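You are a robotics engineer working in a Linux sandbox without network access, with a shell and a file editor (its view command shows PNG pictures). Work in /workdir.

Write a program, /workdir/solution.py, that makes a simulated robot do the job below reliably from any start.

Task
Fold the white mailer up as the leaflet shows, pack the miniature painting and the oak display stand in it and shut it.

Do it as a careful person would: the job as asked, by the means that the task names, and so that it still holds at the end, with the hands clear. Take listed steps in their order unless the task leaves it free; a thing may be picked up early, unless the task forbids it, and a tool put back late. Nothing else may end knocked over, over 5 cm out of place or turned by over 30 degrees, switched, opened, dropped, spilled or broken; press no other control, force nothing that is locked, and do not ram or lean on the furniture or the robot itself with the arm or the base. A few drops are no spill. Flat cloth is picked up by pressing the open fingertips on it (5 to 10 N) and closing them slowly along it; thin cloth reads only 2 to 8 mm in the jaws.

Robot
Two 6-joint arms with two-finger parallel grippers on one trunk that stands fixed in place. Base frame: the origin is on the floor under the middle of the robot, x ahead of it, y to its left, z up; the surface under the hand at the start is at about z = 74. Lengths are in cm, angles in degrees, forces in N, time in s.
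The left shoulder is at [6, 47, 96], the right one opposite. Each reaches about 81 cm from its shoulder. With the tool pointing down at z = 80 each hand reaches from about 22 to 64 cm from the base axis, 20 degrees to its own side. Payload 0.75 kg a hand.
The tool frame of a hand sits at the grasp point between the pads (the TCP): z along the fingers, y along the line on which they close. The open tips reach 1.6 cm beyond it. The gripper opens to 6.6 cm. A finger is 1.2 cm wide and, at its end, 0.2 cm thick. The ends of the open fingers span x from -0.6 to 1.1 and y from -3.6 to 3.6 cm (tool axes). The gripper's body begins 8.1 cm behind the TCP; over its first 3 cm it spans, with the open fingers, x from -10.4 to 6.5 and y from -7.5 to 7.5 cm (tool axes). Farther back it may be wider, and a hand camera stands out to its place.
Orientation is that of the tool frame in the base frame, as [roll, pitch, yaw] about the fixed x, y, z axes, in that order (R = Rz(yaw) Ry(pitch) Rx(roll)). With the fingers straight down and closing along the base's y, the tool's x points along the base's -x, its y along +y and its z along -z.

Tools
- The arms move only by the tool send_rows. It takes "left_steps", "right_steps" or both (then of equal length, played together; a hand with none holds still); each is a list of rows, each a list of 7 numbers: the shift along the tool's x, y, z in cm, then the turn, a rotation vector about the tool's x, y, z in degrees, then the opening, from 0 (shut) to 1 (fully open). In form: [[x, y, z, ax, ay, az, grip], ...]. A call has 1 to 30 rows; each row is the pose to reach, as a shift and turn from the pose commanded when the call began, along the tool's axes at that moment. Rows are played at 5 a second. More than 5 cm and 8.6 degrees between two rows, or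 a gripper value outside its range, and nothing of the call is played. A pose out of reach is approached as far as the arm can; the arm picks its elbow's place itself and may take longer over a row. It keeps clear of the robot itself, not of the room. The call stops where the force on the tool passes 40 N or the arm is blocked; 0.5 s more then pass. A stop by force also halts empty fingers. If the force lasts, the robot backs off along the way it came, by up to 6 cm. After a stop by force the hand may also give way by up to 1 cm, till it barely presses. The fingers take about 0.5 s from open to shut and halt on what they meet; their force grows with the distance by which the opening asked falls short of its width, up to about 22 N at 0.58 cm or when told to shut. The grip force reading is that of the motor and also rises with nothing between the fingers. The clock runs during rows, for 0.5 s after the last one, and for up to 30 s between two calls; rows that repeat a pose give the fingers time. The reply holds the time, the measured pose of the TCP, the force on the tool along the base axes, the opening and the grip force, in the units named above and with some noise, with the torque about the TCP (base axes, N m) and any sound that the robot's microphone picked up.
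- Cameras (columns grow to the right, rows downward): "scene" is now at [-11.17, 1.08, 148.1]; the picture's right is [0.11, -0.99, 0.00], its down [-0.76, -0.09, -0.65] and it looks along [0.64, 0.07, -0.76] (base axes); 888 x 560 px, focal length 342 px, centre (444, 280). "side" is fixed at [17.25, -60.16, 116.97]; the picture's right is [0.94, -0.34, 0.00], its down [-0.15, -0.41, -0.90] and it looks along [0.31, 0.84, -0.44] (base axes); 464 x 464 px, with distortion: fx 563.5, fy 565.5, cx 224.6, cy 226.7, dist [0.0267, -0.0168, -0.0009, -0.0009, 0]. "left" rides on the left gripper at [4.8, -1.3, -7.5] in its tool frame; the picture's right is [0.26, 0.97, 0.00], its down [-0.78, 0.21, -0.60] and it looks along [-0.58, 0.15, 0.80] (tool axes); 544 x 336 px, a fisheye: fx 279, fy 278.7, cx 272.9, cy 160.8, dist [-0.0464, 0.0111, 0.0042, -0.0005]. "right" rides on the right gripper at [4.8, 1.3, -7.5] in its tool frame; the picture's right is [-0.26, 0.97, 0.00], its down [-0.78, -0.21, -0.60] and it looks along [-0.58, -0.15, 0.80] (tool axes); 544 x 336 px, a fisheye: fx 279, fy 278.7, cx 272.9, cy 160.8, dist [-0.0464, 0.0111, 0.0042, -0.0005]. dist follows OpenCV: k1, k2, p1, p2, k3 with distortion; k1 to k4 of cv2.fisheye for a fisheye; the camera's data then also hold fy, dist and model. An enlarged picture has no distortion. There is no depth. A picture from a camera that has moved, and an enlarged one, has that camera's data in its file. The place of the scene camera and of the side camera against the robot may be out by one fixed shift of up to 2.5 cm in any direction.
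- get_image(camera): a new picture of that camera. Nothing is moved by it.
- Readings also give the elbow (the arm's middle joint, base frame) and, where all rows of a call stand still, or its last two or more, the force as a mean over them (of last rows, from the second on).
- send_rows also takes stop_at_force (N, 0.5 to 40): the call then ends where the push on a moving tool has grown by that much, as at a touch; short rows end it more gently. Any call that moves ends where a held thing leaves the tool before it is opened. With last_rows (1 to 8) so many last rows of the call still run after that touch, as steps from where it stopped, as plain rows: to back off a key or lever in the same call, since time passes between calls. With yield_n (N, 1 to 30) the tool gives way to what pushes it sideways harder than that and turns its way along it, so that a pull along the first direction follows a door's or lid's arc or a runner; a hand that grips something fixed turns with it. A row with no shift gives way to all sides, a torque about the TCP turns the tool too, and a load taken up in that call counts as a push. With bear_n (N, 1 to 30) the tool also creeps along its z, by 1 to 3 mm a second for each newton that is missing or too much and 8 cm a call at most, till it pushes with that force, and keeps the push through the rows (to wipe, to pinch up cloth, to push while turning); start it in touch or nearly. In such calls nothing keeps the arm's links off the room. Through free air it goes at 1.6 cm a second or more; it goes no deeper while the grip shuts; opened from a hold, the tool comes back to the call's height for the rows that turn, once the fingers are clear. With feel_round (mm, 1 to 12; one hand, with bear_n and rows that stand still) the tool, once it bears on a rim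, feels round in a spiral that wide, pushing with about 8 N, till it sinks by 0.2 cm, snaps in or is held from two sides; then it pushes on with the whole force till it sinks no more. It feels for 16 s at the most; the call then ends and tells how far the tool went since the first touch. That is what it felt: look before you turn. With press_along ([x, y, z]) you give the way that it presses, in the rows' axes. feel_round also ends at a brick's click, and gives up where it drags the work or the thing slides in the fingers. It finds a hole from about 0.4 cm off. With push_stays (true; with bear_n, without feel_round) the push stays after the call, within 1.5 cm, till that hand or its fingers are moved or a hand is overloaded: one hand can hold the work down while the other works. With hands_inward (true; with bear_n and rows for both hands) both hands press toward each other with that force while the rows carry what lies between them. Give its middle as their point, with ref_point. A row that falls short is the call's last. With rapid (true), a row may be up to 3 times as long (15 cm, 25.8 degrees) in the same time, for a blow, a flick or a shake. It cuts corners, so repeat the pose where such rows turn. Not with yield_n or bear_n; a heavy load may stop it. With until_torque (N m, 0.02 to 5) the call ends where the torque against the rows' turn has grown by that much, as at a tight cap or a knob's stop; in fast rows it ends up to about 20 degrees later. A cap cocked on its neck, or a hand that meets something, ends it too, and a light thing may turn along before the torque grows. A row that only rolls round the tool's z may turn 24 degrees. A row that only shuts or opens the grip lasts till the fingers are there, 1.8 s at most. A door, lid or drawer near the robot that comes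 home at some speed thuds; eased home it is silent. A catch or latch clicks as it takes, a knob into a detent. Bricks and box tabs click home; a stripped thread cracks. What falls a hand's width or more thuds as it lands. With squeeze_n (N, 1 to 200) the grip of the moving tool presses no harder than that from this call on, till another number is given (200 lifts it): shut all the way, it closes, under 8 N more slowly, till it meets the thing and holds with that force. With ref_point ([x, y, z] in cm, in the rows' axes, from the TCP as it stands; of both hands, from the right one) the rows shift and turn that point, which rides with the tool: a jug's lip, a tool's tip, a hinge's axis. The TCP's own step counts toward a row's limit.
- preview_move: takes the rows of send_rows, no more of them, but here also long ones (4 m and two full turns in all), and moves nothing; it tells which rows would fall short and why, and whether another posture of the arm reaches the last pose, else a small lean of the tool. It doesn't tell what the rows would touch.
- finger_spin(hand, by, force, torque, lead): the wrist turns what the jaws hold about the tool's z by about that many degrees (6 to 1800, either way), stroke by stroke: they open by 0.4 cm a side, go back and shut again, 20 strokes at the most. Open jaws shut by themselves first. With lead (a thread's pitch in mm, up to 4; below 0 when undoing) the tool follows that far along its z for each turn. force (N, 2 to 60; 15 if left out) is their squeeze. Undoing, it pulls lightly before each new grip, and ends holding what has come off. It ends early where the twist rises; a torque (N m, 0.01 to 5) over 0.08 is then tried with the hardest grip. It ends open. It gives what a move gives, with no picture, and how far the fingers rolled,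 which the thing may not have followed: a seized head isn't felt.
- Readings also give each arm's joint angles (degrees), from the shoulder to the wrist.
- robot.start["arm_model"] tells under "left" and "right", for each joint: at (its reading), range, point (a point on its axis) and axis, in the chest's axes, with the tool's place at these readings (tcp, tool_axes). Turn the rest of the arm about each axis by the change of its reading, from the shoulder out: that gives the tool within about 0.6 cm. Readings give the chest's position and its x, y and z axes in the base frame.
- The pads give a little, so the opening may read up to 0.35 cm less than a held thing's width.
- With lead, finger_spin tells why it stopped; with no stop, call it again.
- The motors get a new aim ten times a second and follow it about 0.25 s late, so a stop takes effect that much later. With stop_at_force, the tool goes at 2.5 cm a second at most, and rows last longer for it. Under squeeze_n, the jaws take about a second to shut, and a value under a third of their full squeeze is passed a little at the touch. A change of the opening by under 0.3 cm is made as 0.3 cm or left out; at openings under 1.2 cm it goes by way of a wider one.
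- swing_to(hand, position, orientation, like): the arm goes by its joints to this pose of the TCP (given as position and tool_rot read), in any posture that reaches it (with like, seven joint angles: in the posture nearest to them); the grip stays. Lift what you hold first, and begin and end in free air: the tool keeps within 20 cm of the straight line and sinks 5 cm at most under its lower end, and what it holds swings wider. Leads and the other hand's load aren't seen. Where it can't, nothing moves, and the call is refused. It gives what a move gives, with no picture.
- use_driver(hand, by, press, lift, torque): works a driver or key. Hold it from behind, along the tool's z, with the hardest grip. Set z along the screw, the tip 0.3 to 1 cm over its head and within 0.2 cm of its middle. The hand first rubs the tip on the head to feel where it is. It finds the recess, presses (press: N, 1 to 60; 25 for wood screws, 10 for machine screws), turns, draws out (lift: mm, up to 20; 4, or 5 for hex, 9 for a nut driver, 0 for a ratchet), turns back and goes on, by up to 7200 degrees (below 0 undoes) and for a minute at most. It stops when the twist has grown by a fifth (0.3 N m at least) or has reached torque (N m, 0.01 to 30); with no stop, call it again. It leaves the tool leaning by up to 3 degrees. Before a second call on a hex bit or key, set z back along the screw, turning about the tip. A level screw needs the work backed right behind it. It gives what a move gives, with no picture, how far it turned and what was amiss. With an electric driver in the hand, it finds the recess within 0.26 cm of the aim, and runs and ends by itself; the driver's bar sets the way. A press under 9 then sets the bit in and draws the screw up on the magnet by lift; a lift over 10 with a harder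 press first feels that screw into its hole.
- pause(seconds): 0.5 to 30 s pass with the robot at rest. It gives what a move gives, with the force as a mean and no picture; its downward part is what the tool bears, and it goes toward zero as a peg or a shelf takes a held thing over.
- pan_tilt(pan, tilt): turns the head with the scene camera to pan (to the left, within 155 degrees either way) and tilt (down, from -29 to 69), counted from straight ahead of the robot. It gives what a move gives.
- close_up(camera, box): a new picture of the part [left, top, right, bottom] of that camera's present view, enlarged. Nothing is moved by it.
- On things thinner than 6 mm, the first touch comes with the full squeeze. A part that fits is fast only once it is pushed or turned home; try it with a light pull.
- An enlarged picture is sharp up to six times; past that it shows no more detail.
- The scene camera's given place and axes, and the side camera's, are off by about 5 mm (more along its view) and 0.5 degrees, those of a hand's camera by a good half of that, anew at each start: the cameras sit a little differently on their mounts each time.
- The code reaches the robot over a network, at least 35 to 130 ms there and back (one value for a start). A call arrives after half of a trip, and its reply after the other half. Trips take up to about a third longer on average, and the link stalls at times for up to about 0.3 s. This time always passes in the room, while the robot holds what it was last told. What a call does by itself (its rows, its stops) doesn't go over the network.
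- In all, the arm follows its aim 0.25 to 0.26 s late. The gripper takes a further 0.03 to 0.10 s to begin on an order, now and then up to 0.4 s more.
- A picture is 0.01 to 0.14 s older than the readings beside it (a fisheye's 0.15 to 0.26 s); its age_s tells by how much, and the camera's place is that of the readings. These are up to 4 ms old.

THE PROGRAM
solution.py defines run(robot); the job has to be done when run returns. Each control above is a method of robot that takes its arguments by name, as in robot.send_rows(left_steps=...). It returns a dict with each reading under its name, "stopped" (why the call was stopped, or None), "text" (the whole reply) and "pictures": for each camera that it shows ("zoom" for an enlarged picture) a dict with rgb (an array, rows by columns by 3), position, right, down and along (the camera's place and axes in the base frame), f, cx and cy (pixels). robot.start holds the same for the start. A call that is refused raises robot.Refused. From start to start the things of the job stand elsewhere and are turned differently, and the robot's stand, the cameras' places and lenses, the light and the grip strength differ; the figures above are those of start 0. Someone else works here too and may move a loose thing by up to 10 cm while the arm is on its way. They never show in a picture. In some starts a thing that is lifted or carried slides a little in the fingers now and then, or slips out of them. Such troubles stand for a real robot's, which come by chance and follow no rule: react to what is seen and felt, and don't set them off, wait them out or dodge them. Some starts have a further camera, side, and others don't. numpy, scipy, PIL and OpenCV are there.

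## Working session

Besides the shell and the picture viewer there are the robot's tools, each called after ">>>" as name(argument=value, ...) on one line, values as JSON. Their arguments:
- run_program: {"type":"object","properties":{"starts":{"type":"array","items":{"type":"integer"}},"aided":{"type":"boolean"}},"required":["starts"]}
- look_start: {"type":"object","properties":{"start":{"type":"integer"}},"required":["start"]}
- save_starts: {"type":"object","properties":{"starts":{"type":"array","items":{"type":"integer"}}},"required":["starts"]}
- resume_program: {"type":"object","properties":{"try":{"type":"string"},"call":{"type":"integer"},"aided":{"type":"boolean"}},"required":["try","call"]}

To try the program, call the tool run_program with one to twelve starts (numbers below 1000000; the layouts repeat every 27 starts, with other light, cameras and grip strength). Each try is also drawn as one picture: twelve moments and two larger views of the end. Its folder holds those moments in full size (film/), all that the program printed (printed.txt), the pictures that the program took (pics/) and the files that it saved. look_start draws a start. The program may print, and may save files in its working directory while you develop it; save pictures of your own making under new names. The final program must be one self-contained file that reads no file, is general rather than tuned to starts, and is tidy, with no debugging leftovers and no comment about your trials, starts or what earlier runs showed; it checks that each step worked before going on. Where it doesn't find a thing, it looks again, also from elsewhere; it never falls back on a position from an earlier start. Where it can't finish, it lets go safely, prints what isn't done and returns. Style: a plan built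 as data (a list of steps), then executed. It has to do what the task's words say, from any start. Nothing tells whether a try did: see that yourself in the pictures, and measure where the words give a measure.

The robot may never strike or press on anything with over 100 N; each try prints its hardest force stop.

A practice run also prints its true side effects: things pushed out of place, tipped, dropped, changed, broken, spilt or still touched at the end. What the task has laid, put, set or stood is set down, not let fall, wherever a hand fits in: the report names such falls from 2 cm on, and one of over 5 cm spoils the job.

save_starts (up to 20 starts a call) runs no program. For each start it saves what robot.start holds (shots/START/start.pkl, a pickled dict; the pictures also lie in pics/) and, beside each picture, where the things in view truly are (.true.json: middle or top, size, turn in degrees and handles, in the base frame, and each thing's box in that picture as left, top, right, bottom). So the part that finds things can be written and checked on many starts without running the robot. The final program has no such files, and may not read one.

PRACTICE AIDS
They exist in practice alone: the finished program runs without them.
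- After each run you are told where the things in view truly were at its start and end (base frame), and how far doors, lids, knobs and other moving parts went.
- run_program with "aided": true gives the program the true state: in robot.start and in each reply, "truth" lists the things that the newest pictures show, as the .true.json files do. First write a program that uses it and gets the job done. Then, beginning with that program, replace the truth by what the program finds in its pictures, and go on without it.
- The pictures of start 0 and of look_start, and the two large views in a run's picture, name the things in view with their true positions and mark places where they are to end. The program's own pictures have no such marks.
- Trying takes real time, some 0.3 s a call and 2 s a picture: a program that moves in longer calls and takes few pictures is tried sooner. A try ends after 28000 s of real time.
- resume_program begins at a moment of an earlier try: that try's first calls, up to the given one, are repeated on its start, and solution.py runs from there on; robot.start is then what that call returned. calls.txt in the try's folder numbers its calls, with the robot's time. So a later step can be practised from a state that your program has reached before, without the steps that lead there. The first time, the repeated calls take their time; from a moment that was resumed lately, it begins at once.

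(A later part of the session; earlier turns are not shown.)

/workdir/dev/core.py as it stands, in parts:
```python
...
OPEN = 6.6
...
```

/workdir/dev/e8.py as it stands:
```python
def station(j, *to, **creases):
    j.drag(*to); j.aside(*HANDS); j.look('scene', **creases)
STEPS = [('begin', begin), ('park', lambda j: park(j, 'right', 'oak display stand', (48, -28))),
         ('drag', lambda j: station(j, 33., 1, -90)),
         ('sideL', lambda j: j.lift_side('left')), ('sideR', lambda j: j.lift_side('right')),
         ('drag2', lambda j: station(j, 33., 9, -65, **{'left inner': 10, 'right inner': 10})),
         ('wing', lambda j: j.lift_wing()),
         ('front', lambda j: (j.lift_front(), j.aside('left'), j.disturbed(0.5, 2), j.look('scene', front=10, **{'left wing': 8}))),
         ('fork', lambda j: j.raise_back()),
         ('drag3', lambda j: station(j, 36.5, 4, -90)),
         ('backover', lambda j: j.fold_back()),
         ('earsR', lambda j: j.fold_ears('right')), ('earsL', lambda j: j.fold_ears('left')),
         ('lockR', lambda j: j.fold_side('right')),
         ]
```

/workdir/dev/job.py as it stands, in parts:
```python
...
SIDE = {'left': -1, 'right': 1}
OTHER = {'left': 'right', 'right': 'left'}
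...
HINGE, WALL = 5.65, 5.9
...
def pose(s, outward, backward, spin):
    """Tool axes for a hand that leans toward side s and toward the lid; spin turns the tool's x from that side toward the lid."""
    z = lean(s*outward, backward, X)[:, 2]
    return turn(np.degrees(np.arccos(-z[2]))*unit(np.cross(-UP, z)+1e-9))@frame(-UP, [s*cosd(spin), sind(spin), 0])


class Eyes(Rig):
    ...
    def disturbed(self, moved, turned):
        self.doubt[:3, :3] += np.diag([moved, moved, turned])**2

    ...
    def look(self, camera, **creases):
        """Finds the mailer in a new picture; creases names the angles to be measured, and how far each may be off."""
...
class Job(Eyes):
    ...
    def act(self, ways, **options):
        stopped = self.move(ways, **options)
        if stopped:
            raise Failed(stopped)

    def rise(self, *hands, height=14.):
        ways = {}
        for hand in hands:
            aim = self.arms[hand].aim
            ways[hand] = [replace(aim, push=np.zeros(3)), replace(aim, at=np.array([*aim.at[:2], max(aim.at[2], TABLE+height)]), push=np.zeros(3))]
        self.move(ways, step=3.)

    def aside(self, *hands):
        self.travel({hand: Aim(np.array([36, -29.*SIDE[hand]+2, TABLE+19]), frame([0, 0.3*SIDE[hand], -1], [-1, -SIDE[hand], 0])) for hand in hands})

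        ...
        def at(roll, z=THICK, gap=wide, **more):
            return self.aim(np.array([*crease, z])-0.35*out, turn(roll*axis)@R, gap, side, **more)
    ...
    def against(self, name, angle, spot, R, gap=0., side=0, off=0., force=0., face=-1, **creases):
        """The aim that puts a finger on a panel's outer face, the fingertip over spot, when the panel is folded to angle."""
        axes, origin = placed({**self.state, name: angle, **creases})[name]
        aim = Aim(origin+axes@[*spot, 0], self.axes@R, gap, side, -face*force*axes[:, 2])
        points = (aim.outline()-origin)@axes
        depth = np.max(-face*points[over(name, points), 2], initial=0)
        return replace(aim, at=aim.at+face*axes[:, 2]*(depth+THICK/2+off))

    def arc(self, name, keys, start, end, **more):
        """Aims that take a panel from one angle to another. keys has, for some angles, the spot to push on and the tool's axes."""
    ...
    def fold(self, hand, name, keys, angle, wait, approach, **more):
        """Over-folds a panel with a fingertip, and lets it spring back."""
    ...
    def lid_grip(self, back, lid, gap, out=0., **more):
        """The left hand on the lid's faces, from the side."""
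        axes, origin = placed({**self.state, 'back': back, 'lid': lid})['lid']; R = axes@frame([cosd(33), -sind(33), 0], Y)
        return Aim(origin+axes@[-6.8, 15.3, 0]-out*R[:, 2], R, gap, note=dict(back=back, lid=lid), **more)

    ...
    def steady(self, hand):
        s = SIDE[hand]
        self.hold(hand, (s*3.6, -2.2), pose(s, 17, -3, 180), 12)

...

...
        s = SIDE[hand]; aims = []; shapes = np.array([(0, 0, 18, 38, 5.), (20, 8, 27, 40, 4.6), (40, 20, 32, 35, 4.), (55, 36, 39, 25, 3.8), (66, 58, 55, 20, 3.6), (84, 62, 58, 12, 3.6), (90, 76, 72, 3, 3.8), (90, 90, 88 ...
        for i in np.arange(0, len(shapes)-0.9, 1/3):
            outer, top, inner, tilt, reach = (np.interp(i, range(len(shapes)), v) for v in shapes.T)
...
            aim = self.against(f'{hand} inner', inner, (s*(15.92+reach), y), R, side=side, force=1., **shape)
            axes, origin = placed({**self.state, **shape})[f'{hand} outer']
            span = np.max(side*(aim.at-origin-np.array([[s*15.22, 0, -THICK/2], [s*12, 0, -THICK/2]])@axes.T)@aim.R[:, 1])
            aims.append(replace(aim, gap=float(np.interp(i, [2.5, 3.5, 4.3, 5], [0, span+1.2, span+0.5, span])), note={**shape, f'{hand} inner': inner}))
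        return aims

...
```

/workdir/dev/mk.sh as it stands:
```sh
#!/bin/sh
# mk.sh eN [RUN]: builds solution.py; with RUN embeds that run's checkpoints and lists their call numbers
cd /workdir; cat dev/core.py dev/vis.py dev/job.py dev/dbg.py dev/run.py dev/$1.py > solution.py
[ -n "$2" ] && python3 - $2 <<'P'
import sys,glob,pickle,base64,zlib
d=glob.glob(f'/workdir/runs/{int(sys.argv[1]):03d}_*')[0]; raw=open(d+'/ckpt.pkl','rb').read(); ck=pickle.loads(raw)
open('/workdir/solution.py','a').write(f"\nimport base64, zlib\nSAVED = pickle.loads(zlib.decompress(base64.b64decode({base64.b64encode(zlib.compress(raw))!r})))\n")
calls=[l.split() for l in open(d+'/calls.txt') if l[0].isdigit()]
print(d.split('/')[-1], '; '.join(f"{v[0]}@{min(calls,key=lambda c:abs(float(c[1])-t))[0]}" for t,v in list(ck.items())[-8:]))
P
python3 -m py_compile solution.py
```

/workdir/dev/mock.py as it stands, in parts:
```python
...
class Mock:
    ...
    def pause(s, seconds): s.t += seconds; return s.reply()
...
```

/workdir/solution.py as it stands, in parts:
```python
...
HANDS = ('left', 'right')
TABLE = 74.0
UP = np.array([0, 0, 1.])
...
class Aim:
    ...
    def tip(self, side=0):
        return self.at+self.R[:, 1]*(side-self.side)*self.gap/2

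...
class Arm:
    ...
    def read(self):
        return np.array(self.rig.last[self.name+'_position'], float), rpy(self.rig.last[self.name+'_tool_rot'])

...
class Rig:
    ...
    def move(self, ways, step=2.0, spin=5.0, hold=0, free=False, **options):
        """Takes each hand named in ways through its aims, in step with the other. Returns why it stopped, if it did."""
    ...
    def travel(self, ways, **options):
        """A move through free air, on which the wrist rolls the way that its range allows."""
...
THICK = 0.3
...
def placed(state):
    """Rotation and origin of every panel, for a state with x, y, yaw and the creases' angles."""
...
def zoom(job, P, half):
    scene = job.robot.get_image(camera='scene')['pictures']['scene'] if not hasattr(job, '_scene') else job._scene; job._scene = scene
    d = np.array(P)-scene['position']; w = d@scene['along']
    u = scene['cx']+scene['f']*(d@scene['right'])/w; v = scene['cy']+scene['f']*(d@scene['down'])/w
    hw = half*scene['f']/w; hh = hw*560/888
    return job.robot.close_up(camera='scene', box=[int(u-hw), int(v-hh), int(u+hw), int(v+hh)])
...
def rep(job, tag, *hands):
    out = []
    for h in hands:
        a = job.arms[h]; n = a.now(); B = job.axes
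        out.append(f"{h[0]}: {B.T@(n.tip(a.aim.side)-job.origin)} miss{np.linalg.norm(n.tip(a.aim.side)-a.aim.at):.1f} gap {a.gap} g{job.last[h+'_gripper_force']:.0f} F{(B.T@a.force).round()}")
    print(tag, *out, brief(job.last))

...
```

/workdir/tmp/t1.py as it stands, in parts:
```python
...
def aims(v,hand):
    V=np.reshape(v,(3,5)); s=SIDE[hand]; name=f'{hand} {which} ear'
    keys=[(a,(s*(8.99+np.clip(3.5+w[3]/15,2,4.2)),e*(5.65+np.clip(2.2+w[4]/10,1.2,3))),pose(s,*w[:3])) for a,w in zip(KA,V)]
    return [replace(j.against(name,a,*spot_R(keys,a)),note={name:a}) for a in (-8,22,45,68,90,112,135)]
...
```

View /workdir/runs/038_start4/film.png

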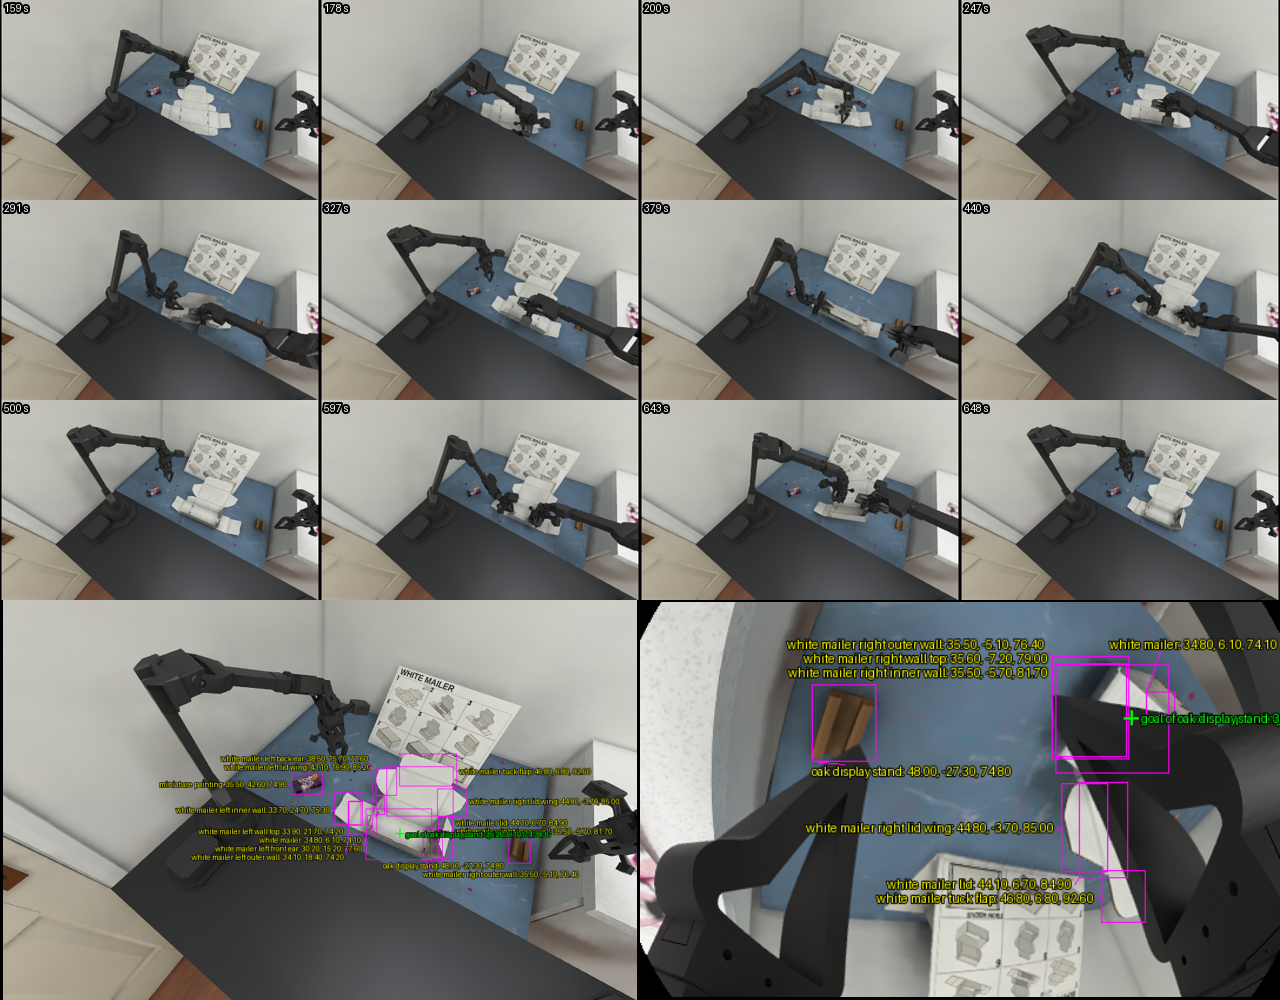

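```bash
cd /workdir
ls -l --time-style=full-iso runs/038_start4/ | head -12; ls -l --time-style=full-iso solution.py
python3 - <<'P'
s=open('/workdir/dev/job.py').read()
a=s.index("    def side_path(self")
s=s[:a]+'''    def square(self, hand):
        """Pushes the front and the back wall upright."""
        s = SIDE[hand]; self.steady(OTHER[hand])
        for name, spot, R, away in (('front', (s*4., -10.2), pose(s, 38, -12, 0), (s*1., -1.5)), ('back', (s*7.3, 10.), pose(s, 50, 28, -88), (s*9., 2))):
            last = self.fold(hand, name, [(0, spot, R), (180, spot, R)], 93, 0, [(s*9, away[1], 7), (*away, 0.5), (0, away[1]/2, 0)])
            self.move({hand: [replace(last, at=last.at+self.axes@v) for v in ((*away, 0.5), (s*12, away[1], 7))]}); rep(self, 'left', hand)
        self.state.update(front=80, back=84)

    def side_path(self, hand, y=-1.5, back=-18):
        s = SIDE[hand]; aims = []
        shapes = np.array([(0, 0, 18, 38, 5., -1), (20, 6, 36, 40, 4.2, -1), (45, 8, 42, 35, 2.6, -1), (68, 8, 40, 28, 1.7, -1), (88, 9, 38, 20, 1.2, 1.5), (92, 20, 54, 16, 1.5, 0.8),
                           (92, 50, 58, 14, 2.3, 0.5), (91, 75, 62, 10, 3., 0.35), (90, 86, 72, 3, 3.6, 0.3), (90, 90, 88, 0, 4.2, 0.1)])
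        for i in np.arange(0, len(shapes)-0.9, 1/3):
            outer, top, inner, tilt, reach, spare = (np.interp(i, range(len(shapes)), v) for v in shapes.T)
            R = pose(s, tilt, back, -90); side = int(np.sign(-s*R[0, 1])); shape = {f'{hand} outer': outer, f'{hand} top': top}
            aim = self.against(f'{hand} inner', inner, (s*(15.92+reach), y), R, side=side, force=min(10/reach, 1.5+7*(outer > 89)), **shape)
            axes, origin = placed({**self.state, **shape})[f'{hand} outer']
            span = np.max(side*(aim.at-origin-np.array([[s*15.22, 0, -THICK/2], [s*13, 0, -THICK/2]])@axes.T)@aim.R[:, 1])
            aims.append(replace(aim, gap=float(np.interp(i, [3, 4], [0, 1])*(span+spare)), note={**shape, f'{hand} inner': inner}))
        return aims

    def fold_side(self, hand):
        s = SIDE[hand]; self.steady(OTHER[hand]); path = self.side_path(hand)
        first = replace(path[0], at=np.array([*path[0].at[:2], TABLE+0.9])); path = [replace(a, at=np.array([*a.at[:2], max(a.at[2], TABLE+0.9)])) for a in path]
        self.travel({hand: replace(first, at=first.at+self.axes@[s*2, 0, 6])}); self.move({hand: replace(first, at=first.at+self.axes@[s*1.5, 0, 0])}, free=True)
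        for a, b in zip((0, 7, 10, 13, 16, 18, 20, 22, 24, 26), (7, 10, 13, 16, 18, 20, 22, 24, 26, 28)):
            self.act({hand: path[a:b]}, step=1., squeeze_n=12); rep(self, f'side {b}', hand)
        self.state.update(path[-1].note); end = replace(path[-1], at=path[-1].tip(), side=0, push=np.zeros(3))
        self.act({hand: replace(end, bite=1.)}, hold=4); rep(self, 'squeeze', hand)
        self.act({hand: replace(end, bite=1., at=end.at-0.8*UP, push=-10*UP)}, hold=2, step=0.3); rep(self, 'down', hand)
        self.act({hand: replace(end, gap=2.5)}, hold=2); rep(self, 'open', hand)
        zoom(self, self.origin+self.axes@[s*8, 0, 3], 12)
        self.act({hand: replace(end, gap=5.5)}, hold=2); rep(self, 'open', hand)
        self.rise(*HANDS); self.aside(*HANDS); self.disturbed(0.7, 3)
        self.look('scene', front=4, back=4, lid=4, **{f'{hand} outer': 10, f'{hand} inner': 10})
'''
open('/workdir/dev/job.py','w').write(s)
s=open('/workdir/dev/e8.py').read()
s=s.replace("('lockR',","('square', lambda j: (j.state.update(front=73, back=71), j.square('left'), j.rise(*HANDS), j.aside(*HANDS))), ('lockR',")
open('/workdir/dev/e8.py','w').write(s)
P
sh dev/mk.sh e8 38; python3 dev/mock.py 4 square
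```

```text
total 1808
-rw-r--r-- 1 agent agent    4947 1970-01-01 00:00:00.000000000 +0000 calls.txt
-rw-r--r-- 1 agent agent  144788 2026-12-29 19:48:05.657062349 +0000 ckpt.pkl
drwxr-xr-x 2 agent agent    4096 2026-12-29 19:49:08.288341815 +0000 film
-rw-r--r-- 1 agent agent 1317823 1970-01-01 00:00:00.000000000 +0000 film.png
drwxr-xr-x 2 agent agent    4096 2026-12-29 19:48:50.096806560 +0000 pics
-rw-r--r-- 1 agent agent    4374 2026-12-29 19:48:48.704341099 +0000 printed.txt
-rw-r--r-- 1 agent agent  144409 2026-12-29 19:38:31.808209293 +0000 solution.py
-rw-r--r-- 1 agent agent  212695 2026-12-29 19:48:50.119170839 +0000 trace.pkl
-rw-r--r-- 1 agent agent 144409 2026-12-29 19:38:24.140318271 +0000 solution.py
038_start4 drag2@85; wing@97; front@124; fork@148; drag3@159; backover@176; earsR@196; earsL@217
square t=579: l q4 14.7 @-4,-8,4; l plate 0.0 rail@-7,-11,5; l leaflet -0.8 d405@-19,11,10; l front fcard 0.0 finger@-4,-7,5; l back fcard 0.0 finger@-7,8,4; l lid fcard -0.1 finger@-7,8,4; l left_back_ear fcard 0.0 finger@-7,7,4; l left_wing fcard -0.1 finger@-7,8,4; l lid card 0.5 rail@-7,8,4; l left_wing card -0.1 rail@-7,7,4; r front fcard 0.0 finger@4,-2,0; r lid card 0.3 rail@4,-2,0; r right_wing card 0.3 rail@4,-2,0
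lockR t=615: r q4 11.3 @12,-2,8; r counter 1.2 rail@27,-1,12; r right_front_ear fcard -0.1 finger@9,-2,1; r right_outer fcard -0.1 finger@9,-2,1; r right_top fcard -0.0 finger@9,-2,2; r right_inner fcard -0.1 finger@9,-2,2; hands 1.8 @9,-2,1
```

```bash
cd /workdir
python3 - <<'P'
s=open('/workdir/dev/job.py').read()
a=s.index("    def square(self"); b=s.index("    def side_path(self")
s=s[:a]+'''    def square(self):
        """Draws the back wall upright by the lid."""
        start = self.state['back']
        self.travel({'left': self.lid_grip(start, 0, 5.5, 9)}); self.move({'left': self.lid_grip(start, 0, 5.5)}, free=True); rep(self, 'in', 'left')
        self.act({'left': self.lid_grip(start, 0, THICK, bite=1.5)}, squeeze_n=22, hold=3); rep(self, 'pinch', 'left')
        self.act({'left': self.lid_grip(96, 0, THICK, bite=1.5)}, spin=3); rep(self, 'over', 'left')
        self.act({'left': self.lid_grip(86, 0, THICK, bite=1.5)}); self.state['back'] = 85
        self.move({'left': [self.lid_grip(86, 0, 5.5), self.lid_grip(86, 0, 5.5), self.lid_grip(86, 0, 5.5, 9)]}); rep(self, 'out', 'left')
        self.aside('left'); self.disturbed(0.5, 2); self.look('scene', back=8, lid=4, front=8)

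    def clamp(self, hand):
        """Holds the box by its front wall, which this sets upright."""
        s = SIDE[hand]; R = pose(s, 16, 0, 180)
        self.travel({hand: self.aim([s*3.5, -6.5, 10], R, 4.5)}); self.move({hand: self.aim([s*3.5, -6.5, 1.8], R, 4.5)}, free=True)
        self.act({hand: [self.aim([s*3.5, -HINGE, 1.8], R, 2.), self.aim([s*3.5, -HINGE, 1.8], R, THICK, bite=1.5)]}, squeeze_n=22, hold=3); self.state['front'] = 90
        self.act({hand: self.aim([s*3.5, -HINGE, 1.8], R, THICK, bite=1.5, push=10)}); rep(self, 'clamp', hand)

    def unclamp(self, hand):
        aim = replace(self.arms[hand].aim, push=np.zeros(3))
        self.move({hand: [aim, replace(aim, gap=3., bite=0.)]}, hold=2)

'''+s[b:]
s=s.replace("s = SIDE[hand]; self.steady(OTHER[hand]); path = self.side_path(hand)","s = SIDE[hand]; self.clamp(OTHER[hand]); path = self.side_path(hand)")
s=s.replace("""rep(self, 'open', hand)
        self.rise(*HANDS); self.aside(*HANDS); self.disturbed(0.7, 3)
        self.look('scene', front=4, back=4, lid=4, **{f'{hand} outer'""","""rep(self, 'open', hand)
        self.unclamp(OTHER[hand]); self.rise(*HANDS); self.aside(*HANDS); self.disturbed(0.7, 3)
        self.look('scene', front=4, back=4, lid=4, **{f'{hand} outer'""")
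open('/workdir/dev/job.py','w').write(s)
s=open('/workdir/dev/e8.py').read()
s=s.replace("j.square('left'), j.rise(*HANDS), j.aside(*HANDS)","j.square()")
open('/workdir/dev/e8.py','w').write(s)
P
sh dev/mk.sh e8 38; python3 dev/mock.py 4 square
```

```text
038_start4 drag2@85; wing@97; front@124; fork@148; drag3@159; backover@176; earsR@196; earsL@217
square t=561: l lid fcard 0.0 finger@-7,6,10; l left_wing fcard -0.1 finger@-7,9,9
lockR t=599: l front fcard -0.1 finger@-3,-6,2; r q4 11.3 @12,-2,8; r counter 1.2 rail@27,-1,12; r right_front_ear fcard -0.1 finger@9,-2,2; r right_outer fcard -0.1 finger@9,-2,1; r right_top fcard -0.0 finger@9,-2,2; r right_inner fcard -0.1 finger@9,-2,2; hands 1.5 @9,-1,2
```

>>> resume_program(try="038_start4", call=217, aided=true)

```text
start 4: the program ran to its end; ended at 660 s after 29 calls; force stops 1, the hardest at 40 N; side effects: mailer front is still touched; mailer right inner is still touched; picture: runs/039_start4/film.png
truly, at the start (base frame, cm): white mailer middle [36.2, 12.9, 74.1], turned -126.0 degrees; miniature painting middle [35.5, 42.6, 74.9], turned -35.0 degrees; white mailer inside top [36.5, 12.7, 74.3], turned -126.0 degrees; oak display stand middle [43.8, -13.6, 74.8], turned -30.0 degrees; white mailer right wall top middle [27.1, 0.2, 74.1], turned to 0.0 degrees (shut 90.0, open 0.0); white mailer right outer wall middle [29.0, 2.9, 74.1], turned to -0.0 degrees (shut 90.0, open 0.0); white mailer right inner wall middle [25.2, -2.4, 74.1], turned to 0.0 degrees (shut 90.0, open 0.0); white mailer right back ear middle [36.4, -1.4, 74.1], turned to 0.0 degrees (shut 90.0, open 0.0); white mailer right front ear middle [22.6, 8.5, 74.1], turned to -0.0 degrees (shut 90.0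, open 0.0); white mailer right lid wing middle [44.1, -5.5, 74.1], turned to 0.0 degrees (shut 90.0, open 0.0); white mailer back wall middle [43.2, 7.9, 74.1], turned to -0.0 degrees (shut 90.0, open 0.0); white mailer front wall middle [29.2, 17.9, 74.1], turned to 0.0 degrees (shut 90.0, open 0.0); white mailer lid middle [50.1, 3.0, 74.1], turned to -0.0 degrees (shut 90.0, open 0.0); white mailer left front ear middle [36.0, 27.2, 74.1], turned to -0.0 degrees (shut 90.0, open 0.0); white mailer left inner wall middle [47.2, 28.2, 74.1], turned to 0.0 degrees (shut 90.0, open 0.0); white mailer left wall top middle [45.3, 25.6, 74.1], turned to 0.0 degrees (shut 90.0, open 0.0)
truly, at the end (base frame, cm): white mailer middle [37.2, 4.3, 74.2], turned -85.0 degrees; miniature painting middle [35.5, 42.6, 74.9], turned -35.0 degrees; white mailer inside top [37.6, 4.3, 74.3], turned -85.0 degrees; oak display stand middle [48.0, -27.3, 74.8], turned 1.0 degrees; white mailer right inner wall middle [37.7, -2.7, 79.8], turned to 101.4 degrees (shut 90.0, open 0.0); white mailer right wall top middle [38.0, -5.5, 80.4], turned to 11.6 degrees (shut 90.0, open 0.0); white mailer front wall middle [31.5, 3.8, 77.1], turned to 89.6 degrees (shut 90.0, open 0.0); white mailer left front ear middle [33.2, 13.3, 77.0], turned to 82.1 degrees (shut 90.0, open 0.0); white mailer right outer wall middle [38.0, -5.3, 77.1], turned to 84.5 degrees (shut 90.0, open 0.0); white mailer right front ear middle [34.7, -5.0, 77.0], turned to 89.1 degrees (shut 90.0, open 0.0); white mailer right back ear middle [41.4, -4.4, 77.2], turned to 88.5 degrees (shut 90.0, open 0.0); white mailer right lid wing middle [45.1, -5.4, 85.5], turned to -1.2 degrees (shut 90.0, open 0.0); white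 mailer left outer wall middle [36.1, 16.6, 74.2], turned to 0.0 degrees (shut 90.0, open 0.0); white mailer left back ear middle [39.9, 14.0, 77.2], turned to 80.6 degrees (shut 90.0, open 0.0); white mailer back wall middle [43.1, 4.8, 77.1], turned to 83.5 degrees (shut 90.0, open 0.0); white mailer lid middle [44.2, 4.9, 85.5], turned to -1.2 degrees (shut 90.0, open 0.0)
truly, parts that move: white mailer right wall top turns from 90 (shut) to 0 (open) degrees: 0 at the start, 0 to 13.8 on the way, 11.6 at the end; white mailer right outer wall turns from 90 (shut) to 0 (open) degrees: -0 at the start, -0 to 84.5 on the way, 84.5 at the end; white mailer right inner wall turns from 90 (shut) to 0 (open) degrees: 0 at the start, 0 to 102.3 on the way, 101.4 at the end; white mailer right back ear turns from 90 (shut) to 0 (open) degrees: 0 at the start, -1.3 to 141.8 on the way, 88.5 at the end; white mailer right front ear turns from 90 (shut) to 0 (open) degrees: -0 at the start, -0.5 to 148.9 on the way, 89.1 at the end; white mailer right lid wing turns from 90 (shut) to 0 (open) degrees: 0 at the start, -1.4 to 0 on the way, -1.2 at the end; white mailer back wall turns from 90 (shut) to 0 (open) degrees: -0 at the start, -0 to 92.4 on the way, 83.5 at the end; white mailer front wall turns from 90 (shut) to 0 (open) degrees: 0 at the start, 0 to 89.7 on the way, 89.6 at the end
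resumed after earsL 610.1 610.1
== square
in l: [-6.89  8.81  9.31] miss0.1 gap 5.4 g0 F[ -7. -11.   6.] box 36.8,3.9,-87 LbE=81 LfE=82 Lin=22 LlidW=14 RbE=85 b=71 f=73 lid=-1
pinch l: [-6.64  8.93  9.39] miss0.2 gap 0.25 g8 F[1. 2. 4.] box 36.8,4.1,-88 LbE=81 LfE=82 Lin=22 LlidW=7 RbE=85 b=71 f=73
over l: [-6.77  4.82  9.92] miss0.3 gap 0.2 g26 F[ 4. 12. -6.] box 36.7,4.0,-87 LbE=81 LfE=82 Lin=22 LlidW=6 RbE=85 b=92 f=73 lid=3
out l: [-14.21   6.61  14.85] miss0.2 gap 5.45 g0 F[ 6. 12. -6.] box 36.8,4.1,-86 LbE=81 LfE=82 Lin=22 LlidW=14 Rin=23 b=83 f=73 lid=1
look scene [-0.01 -0.13 -0.01  0.01 -0.   -0.29] [ 37.07   4.45 -86.39] back=85~0 lid=-0~1 front=74~0 274/376
   box 36.8,4.1,-86 LbE=81 LfE=82 Lin=22 LlidW=14 RfE=89 Rin=23
== lockR
clamp l: [-3.63 -5.48  1.81] miss0.2 gap 0.2 g26 F[-12.  -6.  16.] box 37.0,4.2,-86 LbE=81 LfE=82 Lin=22 LlidW=14 RbE=84 RfE=89 b=80 f=90
side 7 r: [14.09 -1.17  7.49] miss0.4 gap 0.0 g18 F[12. -9.  6.] box 37.0,4.2,-86 LbE=81 LfE=82 RbE=84 RfE=89 Rin=68 Rout=28 Rtop=14 b=80 f=90
side 10 r: [11.4  -1.15  8.15] miss0.4 gap 0.0 g18 F[12. -9.  5.] box 37.1,4.2,-86 LbE=81 LfE=82 RbE=84 RfE=89 Rin=78 Rout=42 Rtop=14 b=80 f=90
side 13 r: [ 8.75 -1.26  7.92] miss0.3 gap 3.65 g0 F[13. -9.  3.] box 37.1,4.2,-86 LbE=81 LfE=82 RbE=84 RfE=89 Rin=88 Rout=56 Rtop=12 b=80 f=90
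side 16 r: [ 7.44 -1.4   7.42] miss0.1 gap 3.7 g1 F[ 16. -11.  12.] box 37.1,4.2,-86 LbE=81 LfE=82 RbE=98 RfE=89 Rin=102 Rout=64 Rtop=12 b=80 f=90
side 18 r: [ 6.08 -1.38  7.66] miss1.2 gap 3.98 g0 F[ 16. -14.  18.] box 37.1,4.2,-86 LbE=81 LfE=82 RbE=120 RfE=89 Rin=102 Rout=74 Rtop=12 b=84 f=90
side 20 r: [ 5.16 -1.33  7.57] miss2.4 gap 3.93 g0 F[ 17. -18.  24.] box 37.1,4.2,-86 LbE=81 LfE=82 RbE=142 RfE=89 Rin=101 Rout=83 Rtop=12 b=92 f=90
side 22 r: [ 5.05 -1.04  7.24] miss3.4 gap 3.58 g0 F[ 19. -18.  28.] box 37.1,4.2,-86 LbE=81 LfE=82 RbE=142 RfE=89 Rin=101 RlidW=-1 Rout=84 Rtop=12 b=92 f=90
side 24 r: [ 5.56 -0.5   6.91] miss4.0 gap 2.83 g0 F[ 20. -16.  28.] box 37.2,4.3,-85 LbE=81 LfE=82 RbE=140 RfE=89 Rin=101 RlidW=-1 Rout=84 Rtop=12 b=92 f=89
  ! ['stopped in row 2 (right hand): the force on the tool passed its limit at 40 N (the readings are from after the stop); the commanded pose is now the measured one']
FAILED stopped in row 2 (right hand): the force on the tool passed its limit at 40 N (the readings are from after the stop); the commanded pose is now the measured one
```

```bash
cd /workdir; head -12 runs/039_start4/printed.txt
```

```text
resumed after earsL 610.1 610.1
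== square
in l: [-6.89  8.81  9.31] miss0.1 gap 5.4 g0 F[ -7. -11.   6.] box 36.8,3.9,-87 LbE=81 LfE=82 Lin=22 LlidW=14 RbE=85 b=71 f=73 lid=-1
pinch l: [-6.64  8.93  9.39] miss0.2 gap 0.25 g8 F[1. 2. 4.] box 36.8,4.1,-88 LbE=81 LfE=82 Lin=22 LlidW=7 RbE=85 b=71 f=73
over l: [-6.77  4.82  9.92] miss0.3 gap 0.2 g26 F[ 4. 12. -6.] box 36.7,4.0,-87 LbE=81 LfE=82 Lin=22 LlidW=6 RbE=85 b=92 f=73 lid=3
out l: [-14.21   6.61  14.85] miss0.2 gap 5.45 g0 F[ 6. 12. -6.] box 36.8,4.1,-86 LbE=81 LfE=82 Lin=22 LlidW=14 Rin=23 b=83 f=73 lid=1
look scene [-0.01 -0.13 -0.01  0.01 -0.   -0.29] [ 37.07   4.45 -86.39] back=85~0 lid=-0~1 front=74~0 274/376
   box 36.8,4.1,-86 LbE=81 LfE=82 Lin=22 LlidW=14 RfE=89 Rin=23
== lockR
clamp l: [-3.63 -5.48  1.81] miss0.2 gap 0.2 g26 F[-12.  -6.  16.] box 37.0,4.2,-86 LbE=81 LfE=82 Lin=22 LlidW=14 RbE=84 RfE=89 b=80 f=90
side 7 r: [14.09 -1.17  7.49] miss0.4 gap 0.0 g18 F[12. -9.  6.] box 37.0,4.2,-86 LbE=81 LfE=82 RbE=84 RfE=89 Rin=68 Rout=28 Rtop=14 b=80 f=90
side 10 r: [11.4  -1.15  8.15] miss0.4 gap 0.0 g18 F[12. -9.  5.] box 37.1,4.2,-86 LbE=81 LfE=82 RbE=84 RfE=89 Rin=78 Rout=42 Rtop=14 b=80 f=90
```

```bash
cd /workdir
python3 - <<'P'
s=open('/workdir/dev/job.py').read()
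a=s.index("    def side_path(self")
s=s[:a]+'''    def side_path(self, hand, shapes, y=-1.5, back=-18):
        """Aims for a fingertip on the inner wall. A shape holds the three creases' angles, the hand's lean, the tip's distance from
        the inner crease, its push inward and down, and the room that the other finger leaves behind the outer wall."""
        s = SIDE[hand]; aims = []
        for i in np.arange(0, len(shapes)-0.9, 1/3):
            outer, top, inner, tilt, reach, inward, down, spare = (np.interp(i, range(len(shapes)), v) for v in np.array(shapes, float).T)
            R = pose(s, tilt, back, -90); side = int(np.sign(-s*R[0, 1])); shape = {f'{hand} outer': outer, f'{hand} top': top}
            aim = self.against(f'{hand} inner', inner, (s*(15.92+reach), y), R, side=side, **shape)
            axes, origin = placed({**self.state, **shape})[f'{hand} outer']
            span = np.max(side*(aim.at-origin-np.array([[s*15.22, 0, -THICK/2], [s*13, 0, -THICK/2]])@axes.T)@aim.R[:, 1])
            aims.append(replace(aim, at=np.array([*aim.at[:2], max(aim.at[2], TABLE+0.9)]), gap=0. if np.isnan(spare) else float(np.clip(span+spare, 3., OPEN)),
                                push=self.axes@[-s*inward, 0, -down], note={**shape, f'{hand} inner': inner}))
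        return aims

    def raise_side(self, hand):
        s = SIDE[hand]; self.clamp(OTHER[hand]); shut = np.nan
        path = self.side_path(hand, [(0, 0, 18, 38, 5., 0, 0, shut), (8, 6, 36, 38, 4.4, 1, 0, shut), (29, 9, 42, 38, 4., 1, 0, shut), (57, 10, 44, 38, 4., 1, 0, shut), (88, 10, 42, 38, 4.2, 1.5, 0, shut)])
        self.travel({hand: replace(path[0], at=path[0].at+self.axes@[s*2, 0, 6])}); self.move({hand: replace(path[0], at=path[0].at+self.axes@[s*1.5, 0, 0])}, free=True)
        for a in range(0, 12, 3):
            self.act({hand: path[a:a+4]}, step=1.); rep(self, f'up {a}', hand)
        self.act({hand: [replace(a, at=a.at+self.axes@[s*k/6, 0, k/5]) for k, a in enumerate(path[:4:-1])]+[replace(path[5], at=path[5].at+self.axes@[s*4, 0, 1])]}); rep(self, 'off', hand)
        self.state.update({f'{hand} outer': 45, f'{hand} top': 1, f'{hand} inner': 24})

    def fold_side(self, hand):
        s = SIDE[hand]
        path = self.side_path(hand, [(38, 1, 24, 52, 1.5, 0, 0, 1), (65, 4, 28, 42, 1.5, 1, 0, 1), (90, 5, 30, 32, 1.5, 2, 1, 1), (91, 15, 52, 26, 1.5, 7, 4, 1), (91, 45, 55, 20, 1.8, 6, 6, 0.8),
                                     (91, 72, 58, 14, 2.4, 3, 6, 0.5), (90, 84, 66, 8, 3., 0, 5, 0.4), (90, 88, 78, 3, 3.6, -1, 4, 0.3)])
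        self.travel({hand: replace(path[0], at=path[0].at+self.axes@[s*2, 0, 0])})
        for a, b in zip((0, 4, 7, 10, 12, 14, 16, 18, 20), (4, 7, 10, 12, 14, 16, 18, 20, 22)):
            self.act({hand: path[a:b]}, step=1., squeeze_n=12); rep(self, f'side {b}', hand)
        self.state.update({f'{hand} {k}': 90 for k in ('outer', 'top', 'inner')}); end = self.aim([s*8.97, -1.5, 1.9], pose(s, 0, -18, -90), 1.)
        self.act({hand: end}, hold=1); rep(self, 'shut', hand)
        self.act({hand: replace(end, bite=1.)}, hold=4); rep(self, 'squeeze', hand)
        self.act({hand: replace(end, bite=1., at=end.at-0.5*UP, push=-10*UP)}, hold=2, step=0.3); rep(self, 'down', hand)
        self.act({hand: replace(end, gap=2.5)}, hold=2); rep(self, 'open', hand)
        zoom(self, self.origin+self.axes@[s*8, 0, 3], 12)
        self.act({hand: replace(end, gap=5.5)}, hold=2); rep(self, 'open', hand)
        self.unclamp(OTHER[hand]); self.rise(*HANDS); self.aside(*HANDS); self.disturbed(0.7, 3)
        self.look('scene', front=4, back=4, lid=4, **{f'{hand} outer': 10, f'{hand} inner': 10})
'''
open('/workdir/dev/job.py','w').write(s)
s=open('/workdir/dev/e8.py').read()
s=s.replace("('lockR',","('upR', lambda j: j.raise_side('right')), ('lockR',")
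open('/workdir/dev/e8.py','w').write(s)
P
sh dev/mk.sh e8 39; python3 dev/mock.py 4 upR
```

```text
039_start4 wing@97; front@124; fork@148; drag3@159; backover@176; earsR@196; earsL@217; square@227
upR t=583: l front fcard -0.1 finger@-3,-6,2; r q4 11.8 @6,-2,10; r counter 1.2 rail@27,-1,12
lockR t=609: l front fcard 0.0 finger@-4,-6,2; r q4 10.2 @10,-1,7; r right_front_ear fcard -0.1 finger@9,-2,1; r right_outer fcard -0.1 finger@9,-2,2; r right_top fcard -0.1 finger@9,-2,2; r right_inner fcard -0.1 finger@9,-2,1; hands 1.6 @9,-2,1
```

>>> resume_program(try="039_start4", call=227, aided=true)

```text
start 4: the program ran to its end; ended at 673 s after 25 calls; force stops 0; side effects: mailer front is still touched; mailer right side is still touched; mailer right inner is still touched; picture: runs/040_start4/film.png
truly, at the start (base frame, cm): white mailer middle [36.2, 12.9, 74.1], turned -126.0 degrees; miniature painting middle [35.5, 42.6, 74.9], turned -35.0 degrees; white mailer inside top [36.5, 12.7, 74.3], turned -126.0 degrees; oak display stand middle [43.8, -13.6, 74.8], turned -30.0 degrees; white mailer right wall top middle [27.1, 0.2, 74.1], turned to 0.0 degrees (shut 90.0, open 0.0); white mailer right outer wall middle [29.0, 2.9, 74.1], turned to -0.0 degrees (shut 90.0, open 0.0); white mailer right inner wall middle [25.2, -2.4, 74.1], turned to 0.0 degrees (shut 90.0, open 0.0); white mailer right back ear middle [36.4, -1.4, 74.1], turned to 0.0 degrees (shut 90.0, open 0.0); white mailer right front ear middle [22.6, 8.5, 74.1], turned to -0.0 degrees (shut 90.0, open 0.0); white mailer right lid wing middle [44.1, -5.5, 74.1], turned to 0.0 degrees (shut 90.0, open 0.0); white mailer back wall middle [43.2, 7.9, 74.1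], turned to -0.0 degrees (shut 90.0, open 0.0); white mailer front wall middle [29.2, 17.9, 74.1], turned to 0.0 degrees (shut 90.0, open 0.0); white mailer lid middle [50.1, 3.0, 74.1], turned to -0.0 degrees (shut 90.0, open 0.0); white mailer left front ear middle [36.0, 27.2, 74.1], turned to -0.0 degrees (shut 90.0, open 0.0); white mailer left inner wall middle [47.2, 28.2, 74.1], turned to 0.0 degrees (shut 90.0, open 0.0); white mailer left wall top middle [45.3, 25.6, 74.1], turned to 0.0 degrees (shut 90.0, open 0.0)
truly, at the end (base frame, cm): white mailer middle [37.1, 4.1, 74.2], turned -86.0 degrees; miniature painting middle [35.5, 42.6, 74.9], turned -35.0 degrees; white mailer inside top [37.5, 4.1, 74.3], turned -86.0 degrees; oak display stand middle [48.0, -27.3, 74.8], turned 1.0 degrees; white mailer right wall top middle [37.8, -4.9, 80.3], turned to 51.1 degrees (shut 90.0, open 0.0); white mailer right inner wall middle [37.6, -2.9, 78.2], turned to 91.1 degrees (shut 90.0, open 0.0); white mailer right front ear middle [34.6, -5.1, 77.0], turned to 89.9 degrees (shut 90.0, open 0.0); white mailer right outer wall middle [37.8, -5.2, 77.1], turned to 90.4 degrees (shut 90.0, open 0.0); white mailer front wall middle [31.5, 3.7, 77.1], turned to 89.8 degrees (shut 90.0, open 0.0); white mailer left front ear middle [33.2, 13.2, 77.0], turned to 82.1 degrees (shut 90.0, open 0.0); white mailer right back ear middle [41.5, -4.5, 77.4], turned to 91.9 degrees (shut 90.0, open 0.0); white mailer left outer wall middle [36.2, 16.4, 74.2], turned to 0.0 degrees (shut 90.0, open 0.0); white mailer left back ear middle [40.1, 13.7, 77.4], turned to 80.7 degrees (shut 90.0, open 0.0); white mailer right lid wing middle [45.4, -5.7, 85.5], turned to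 0.0 degrees (shut 90.0, open 0.0); white mailer back wall middle [43.3, 4.6, 77.1], turned to 79.9 degrees (shut 90.0, open 0.0); white mailer left wall top middle [36.0, 19.6, 74.2], turned to 0.2 degrees (shut 90.0, open 0.0)
truly, parts that move: white mailer right wall top turns from 90 (shut) to 0 (open) degrees: 0 at the start, 0 to 51.5 on the way, 51.1 at the end; white mailer right outer wall turns from 90 (shut) to 0 (open) degrees: -0 at the start, -0 to 90.5 on the way, 90.4 at the end; white mailer right inner wall turns from 90 (shut) to 0 (open) degrees: 0 at the start, 0 to 91.1 on the way, 91.1 at the end; white mailer right back ear turns from 90 (shut) to 0 (open) degrees: 0 at the start, 0 to 92 on the way, 91.9 at the end; white mailer right front ear turns from 90 (shut) to 0 (open) degrees: -0 at the start, -0 to 91 on the way, 89.9 at the end; white mailer right lid wing turns from 90 (shut) to 0 (open) degrees: 0 at the start, 0 to 0 on the way, 0 at the end; white mailer back wall turns from 90 (shut) to 0 (open) degrees: -0 at the start, -0 to 92.4 on the way, 79.9 at the end; white mailer front wall turns from 90 (shut) to 0 (open) degrees: 0 at the start, 0 to 89.8 on the way, 89.8 at the end
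resumed after square 630.5 630.5
== upR
clamp l: [-3.68 -5.52  1.76] miss0.2 gap 0.2 g27 F[-12.  -7.  14.] box 37.0,4.1,-86 LbE=81 LfE=82 Lin=22 LlidW=14 RbE=84 RfE=89 b=80 f=89
up 0 r: [19.57 -1.37  3.85] miss0.2 gap 0.0 g19 F[ 5. -0. -9.] box 37.1,4.2,-86 LbE=81 LfE=82 Lin=22 RbE=84 RfE=89 Rin=42 Rout=4 Rtop=8 b=80 f=90
up 3 r: [16.12 -1.38  7.32] miss0.2 gap 0.0 g19 F[ 4. -0. -2.] box 37.1,4.2,-86 LbE=81 LfE=82 RbE=84 RfE=89 Rin=49 Rout=24 Rtop=12 b=80 f=90
up 6 r: [11.75 -1.13  9.84] miss0.5 gap 0.0 g19 F[ 11. -10.   5.] box 37.1,4.1,-86 LbE=81 LfE=82 RbE=84 RfE=89 Rin=47 Rout=56 Rtop=11 b=80 f=90
up 9 r: [ 6.29 -1.17 10.05] miss0.5 gap 0.0 g18 F[ 9. -7.  6.] box 37.1,4.1,-86 LbE=81 LfE=82 RbE=90 RfE=90 Rin=39 Rout=90 Rtop=8 f=90
off r: [20.88 -1.9   7.4 ] miss0.5 gap 0.0 g19 F[-7. 11. -8.] box 37.1,4.1,-86 LbE=81 LfE=82 Lin=22 RbE=85 RfE=89 Rin=25 Rout=44 Rtop=1 b=80 f=90
   box 37.1,4.1,-86 LbE=81 LfE=82 Lin=22 RbE=85 RfE=89 Rin=25 Rout=44 Rtop=1 b=80 f=90
== lockR
side 4 r: [12.21 -1.38  7.61] miss0.1 gap 3.0 g0 F[ 2. -2. -9.] box 37.1,4.1,-86 LbE=81 LfE=82 RbE=85 RfE=89 Rin=25 Rout=69 Rtop=1 b=80 f=90
side 7 r: [ 8.68 -1.18  8.16] miss0.3 gap 4.12 g0 F[ 11. -10.   5.] box 37.1,4.1,-86 LbE=81 LfE=82 RbE=90 RfE=90 Rin=34 Rout=90 Rtop=7 b=80 f=90
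side 10 r: [ 7.45 -1.42  7.72] miss0.3 gap 4.12 g0 F[14. -8.  6.] box 37.1,4.1,-86 LbE=81 LfE=82 RbE=90 RfE=90 Rin=51 Rout=90 Rtop=18 b=80 f=90
side 12 r: [ 6.76 -1.58  6.95] miss0.4 gap 4.13 g0 F[15. -8.  5.] box 37.1,4.1,-86 LbE=81 LfE=82 RbE=90 RfE=90 Rin=54 Rout=90 Rtop=34 b=80 f=90
side 14 r: [ 6.14 -1.64  5.85] miss0.6 gap 4.14 g0 F[10. -6.  5.] box 37.1,4.1,-86 LbE=81 LfE=82 RbE=92 RfE=90 Rin=59 Rout=90 Rtop=46 b=80 f=90
side 16 r: [ 6.59 -1.38  4.62] miss0.3 gap 3.49 g2 F[ 17. -10.   7.] box 37.1,4.1,-86 LbE=81 LfE=82 RbE=92 RfE=91 Rin=76 Rout=90 Rtop=52 b=80 f=90
  ! ['stopped in row 2 (right hand): the held thing left the tool; the commanded pose is now the measured one']
FAILED stopped in row 2 (right hand): the held thing left the tool; the commanded pose is now the measured one
```

```bash
cd /workdir; head -9 runs/040_start4/printed.txt | cut -c1-200
```

```text
resumed after square 630.5 630.5
== upR
clamp l: [-3.68 -5.52  1.76] miss0.2 gap 0.2 g27 F[-12.  -7.  14.] box 37.0,4.1,-86 LbE=81 LfE=82 Lin=22 LlidW=14 RbE=84 RfE=89 b=80 f=89
up 0 r: [19.57 -1.37  3.85] miss0.2 gap 0.0 g19 F[ 5. -0. -9.] box 37.1,4.2,-86 LbE=81 LfE=82 Lin=22 RbE=84 RfE=89 Rin=42 Rout=4 Rtop=8 b=80 f=90
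up 3 r: [16.12 -1.38  7.32] miss0.2 gap 0.0 g19 F[ 4. -0. -2.] box 37.1,4.2,-86 LbE=81 LfE=82 RbE=84 RfE=89 Rin=49 Rout=24 Rtop=12 b=80 f=90
up 6 r: [11.75 -1.13  9.84] miss0.5 gap 0.0 g19 F[ 11. -10.   5.] box 37.1,4.1,-86 LbE=81 LfE=82 RbE=84 RfE=89 Rin=47 Rout=56 Rtop=11 b=80 f=90
up 9 r: [ 6.29 -1.17 10.05] miss0.5 gap 0.0 g18 F[ 9. -7.  6.] box 37.1,4.1,-86 LbE=81 LfE=82 RbE=90 RfE=90 Rin=39 Rout=90 Rtop=8 f=90
off r: [20.88 -1.9   7.4 ] miss0.5 gap 0.0 g19 F[-7. 11. -8.] box 37.1,4.1,-86 LbE=81 LfE=82 Lin=22 RbE=85 RfE=89 Rin=25 Rout=44 Rtop=1 b=80 f=90
   box 37.1,4.1,-86 LbE=81 LfE=82 Lin=22 RbE=85 RfE=89 Rin=25 Rout=44 Rtop=1 b=80 f=90
```

```bash
cd /workdir
cat > dev/e11.py <<'E'
exec(open('/workdir/dev/e8.py').read()) if 0 else None
def creep(j):
    hand = 'left'; s = -1; e = -1; j.steady('right'); name = 'left front ear'
    keys = [(a, (s*13., e*8.3), pose(s, *tool)) for a, tool in zip((0, 70, 140), [(42, -5, 0), (45, -7, 0), (45, -8, 0)])]
    path = j.arc(name, keys, 68, 140)
    j.travel({hand: replace(path[0], at=path[0].at+j.axes@[-6, 0, 6])}); j.move({hand: path[0]}, free=True)
    for n in (0, 1, 3):
        j.act({hand: path}); rep(j, 'over', hand)
        for _ in range(n): j.last = j.robot.pause(seconds=30)
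        j.act({hand: path[::-1]}); rep(j, f'rest {n}', hand)
STEPS = [('square', None), ('creep', creep)]
E
sh dev/mk.sh e11 39
```

```text
039_start4 wing@97; front@124; fork@148; drag3@159; backover@176; earsR@196; earsL@217; square@227
```

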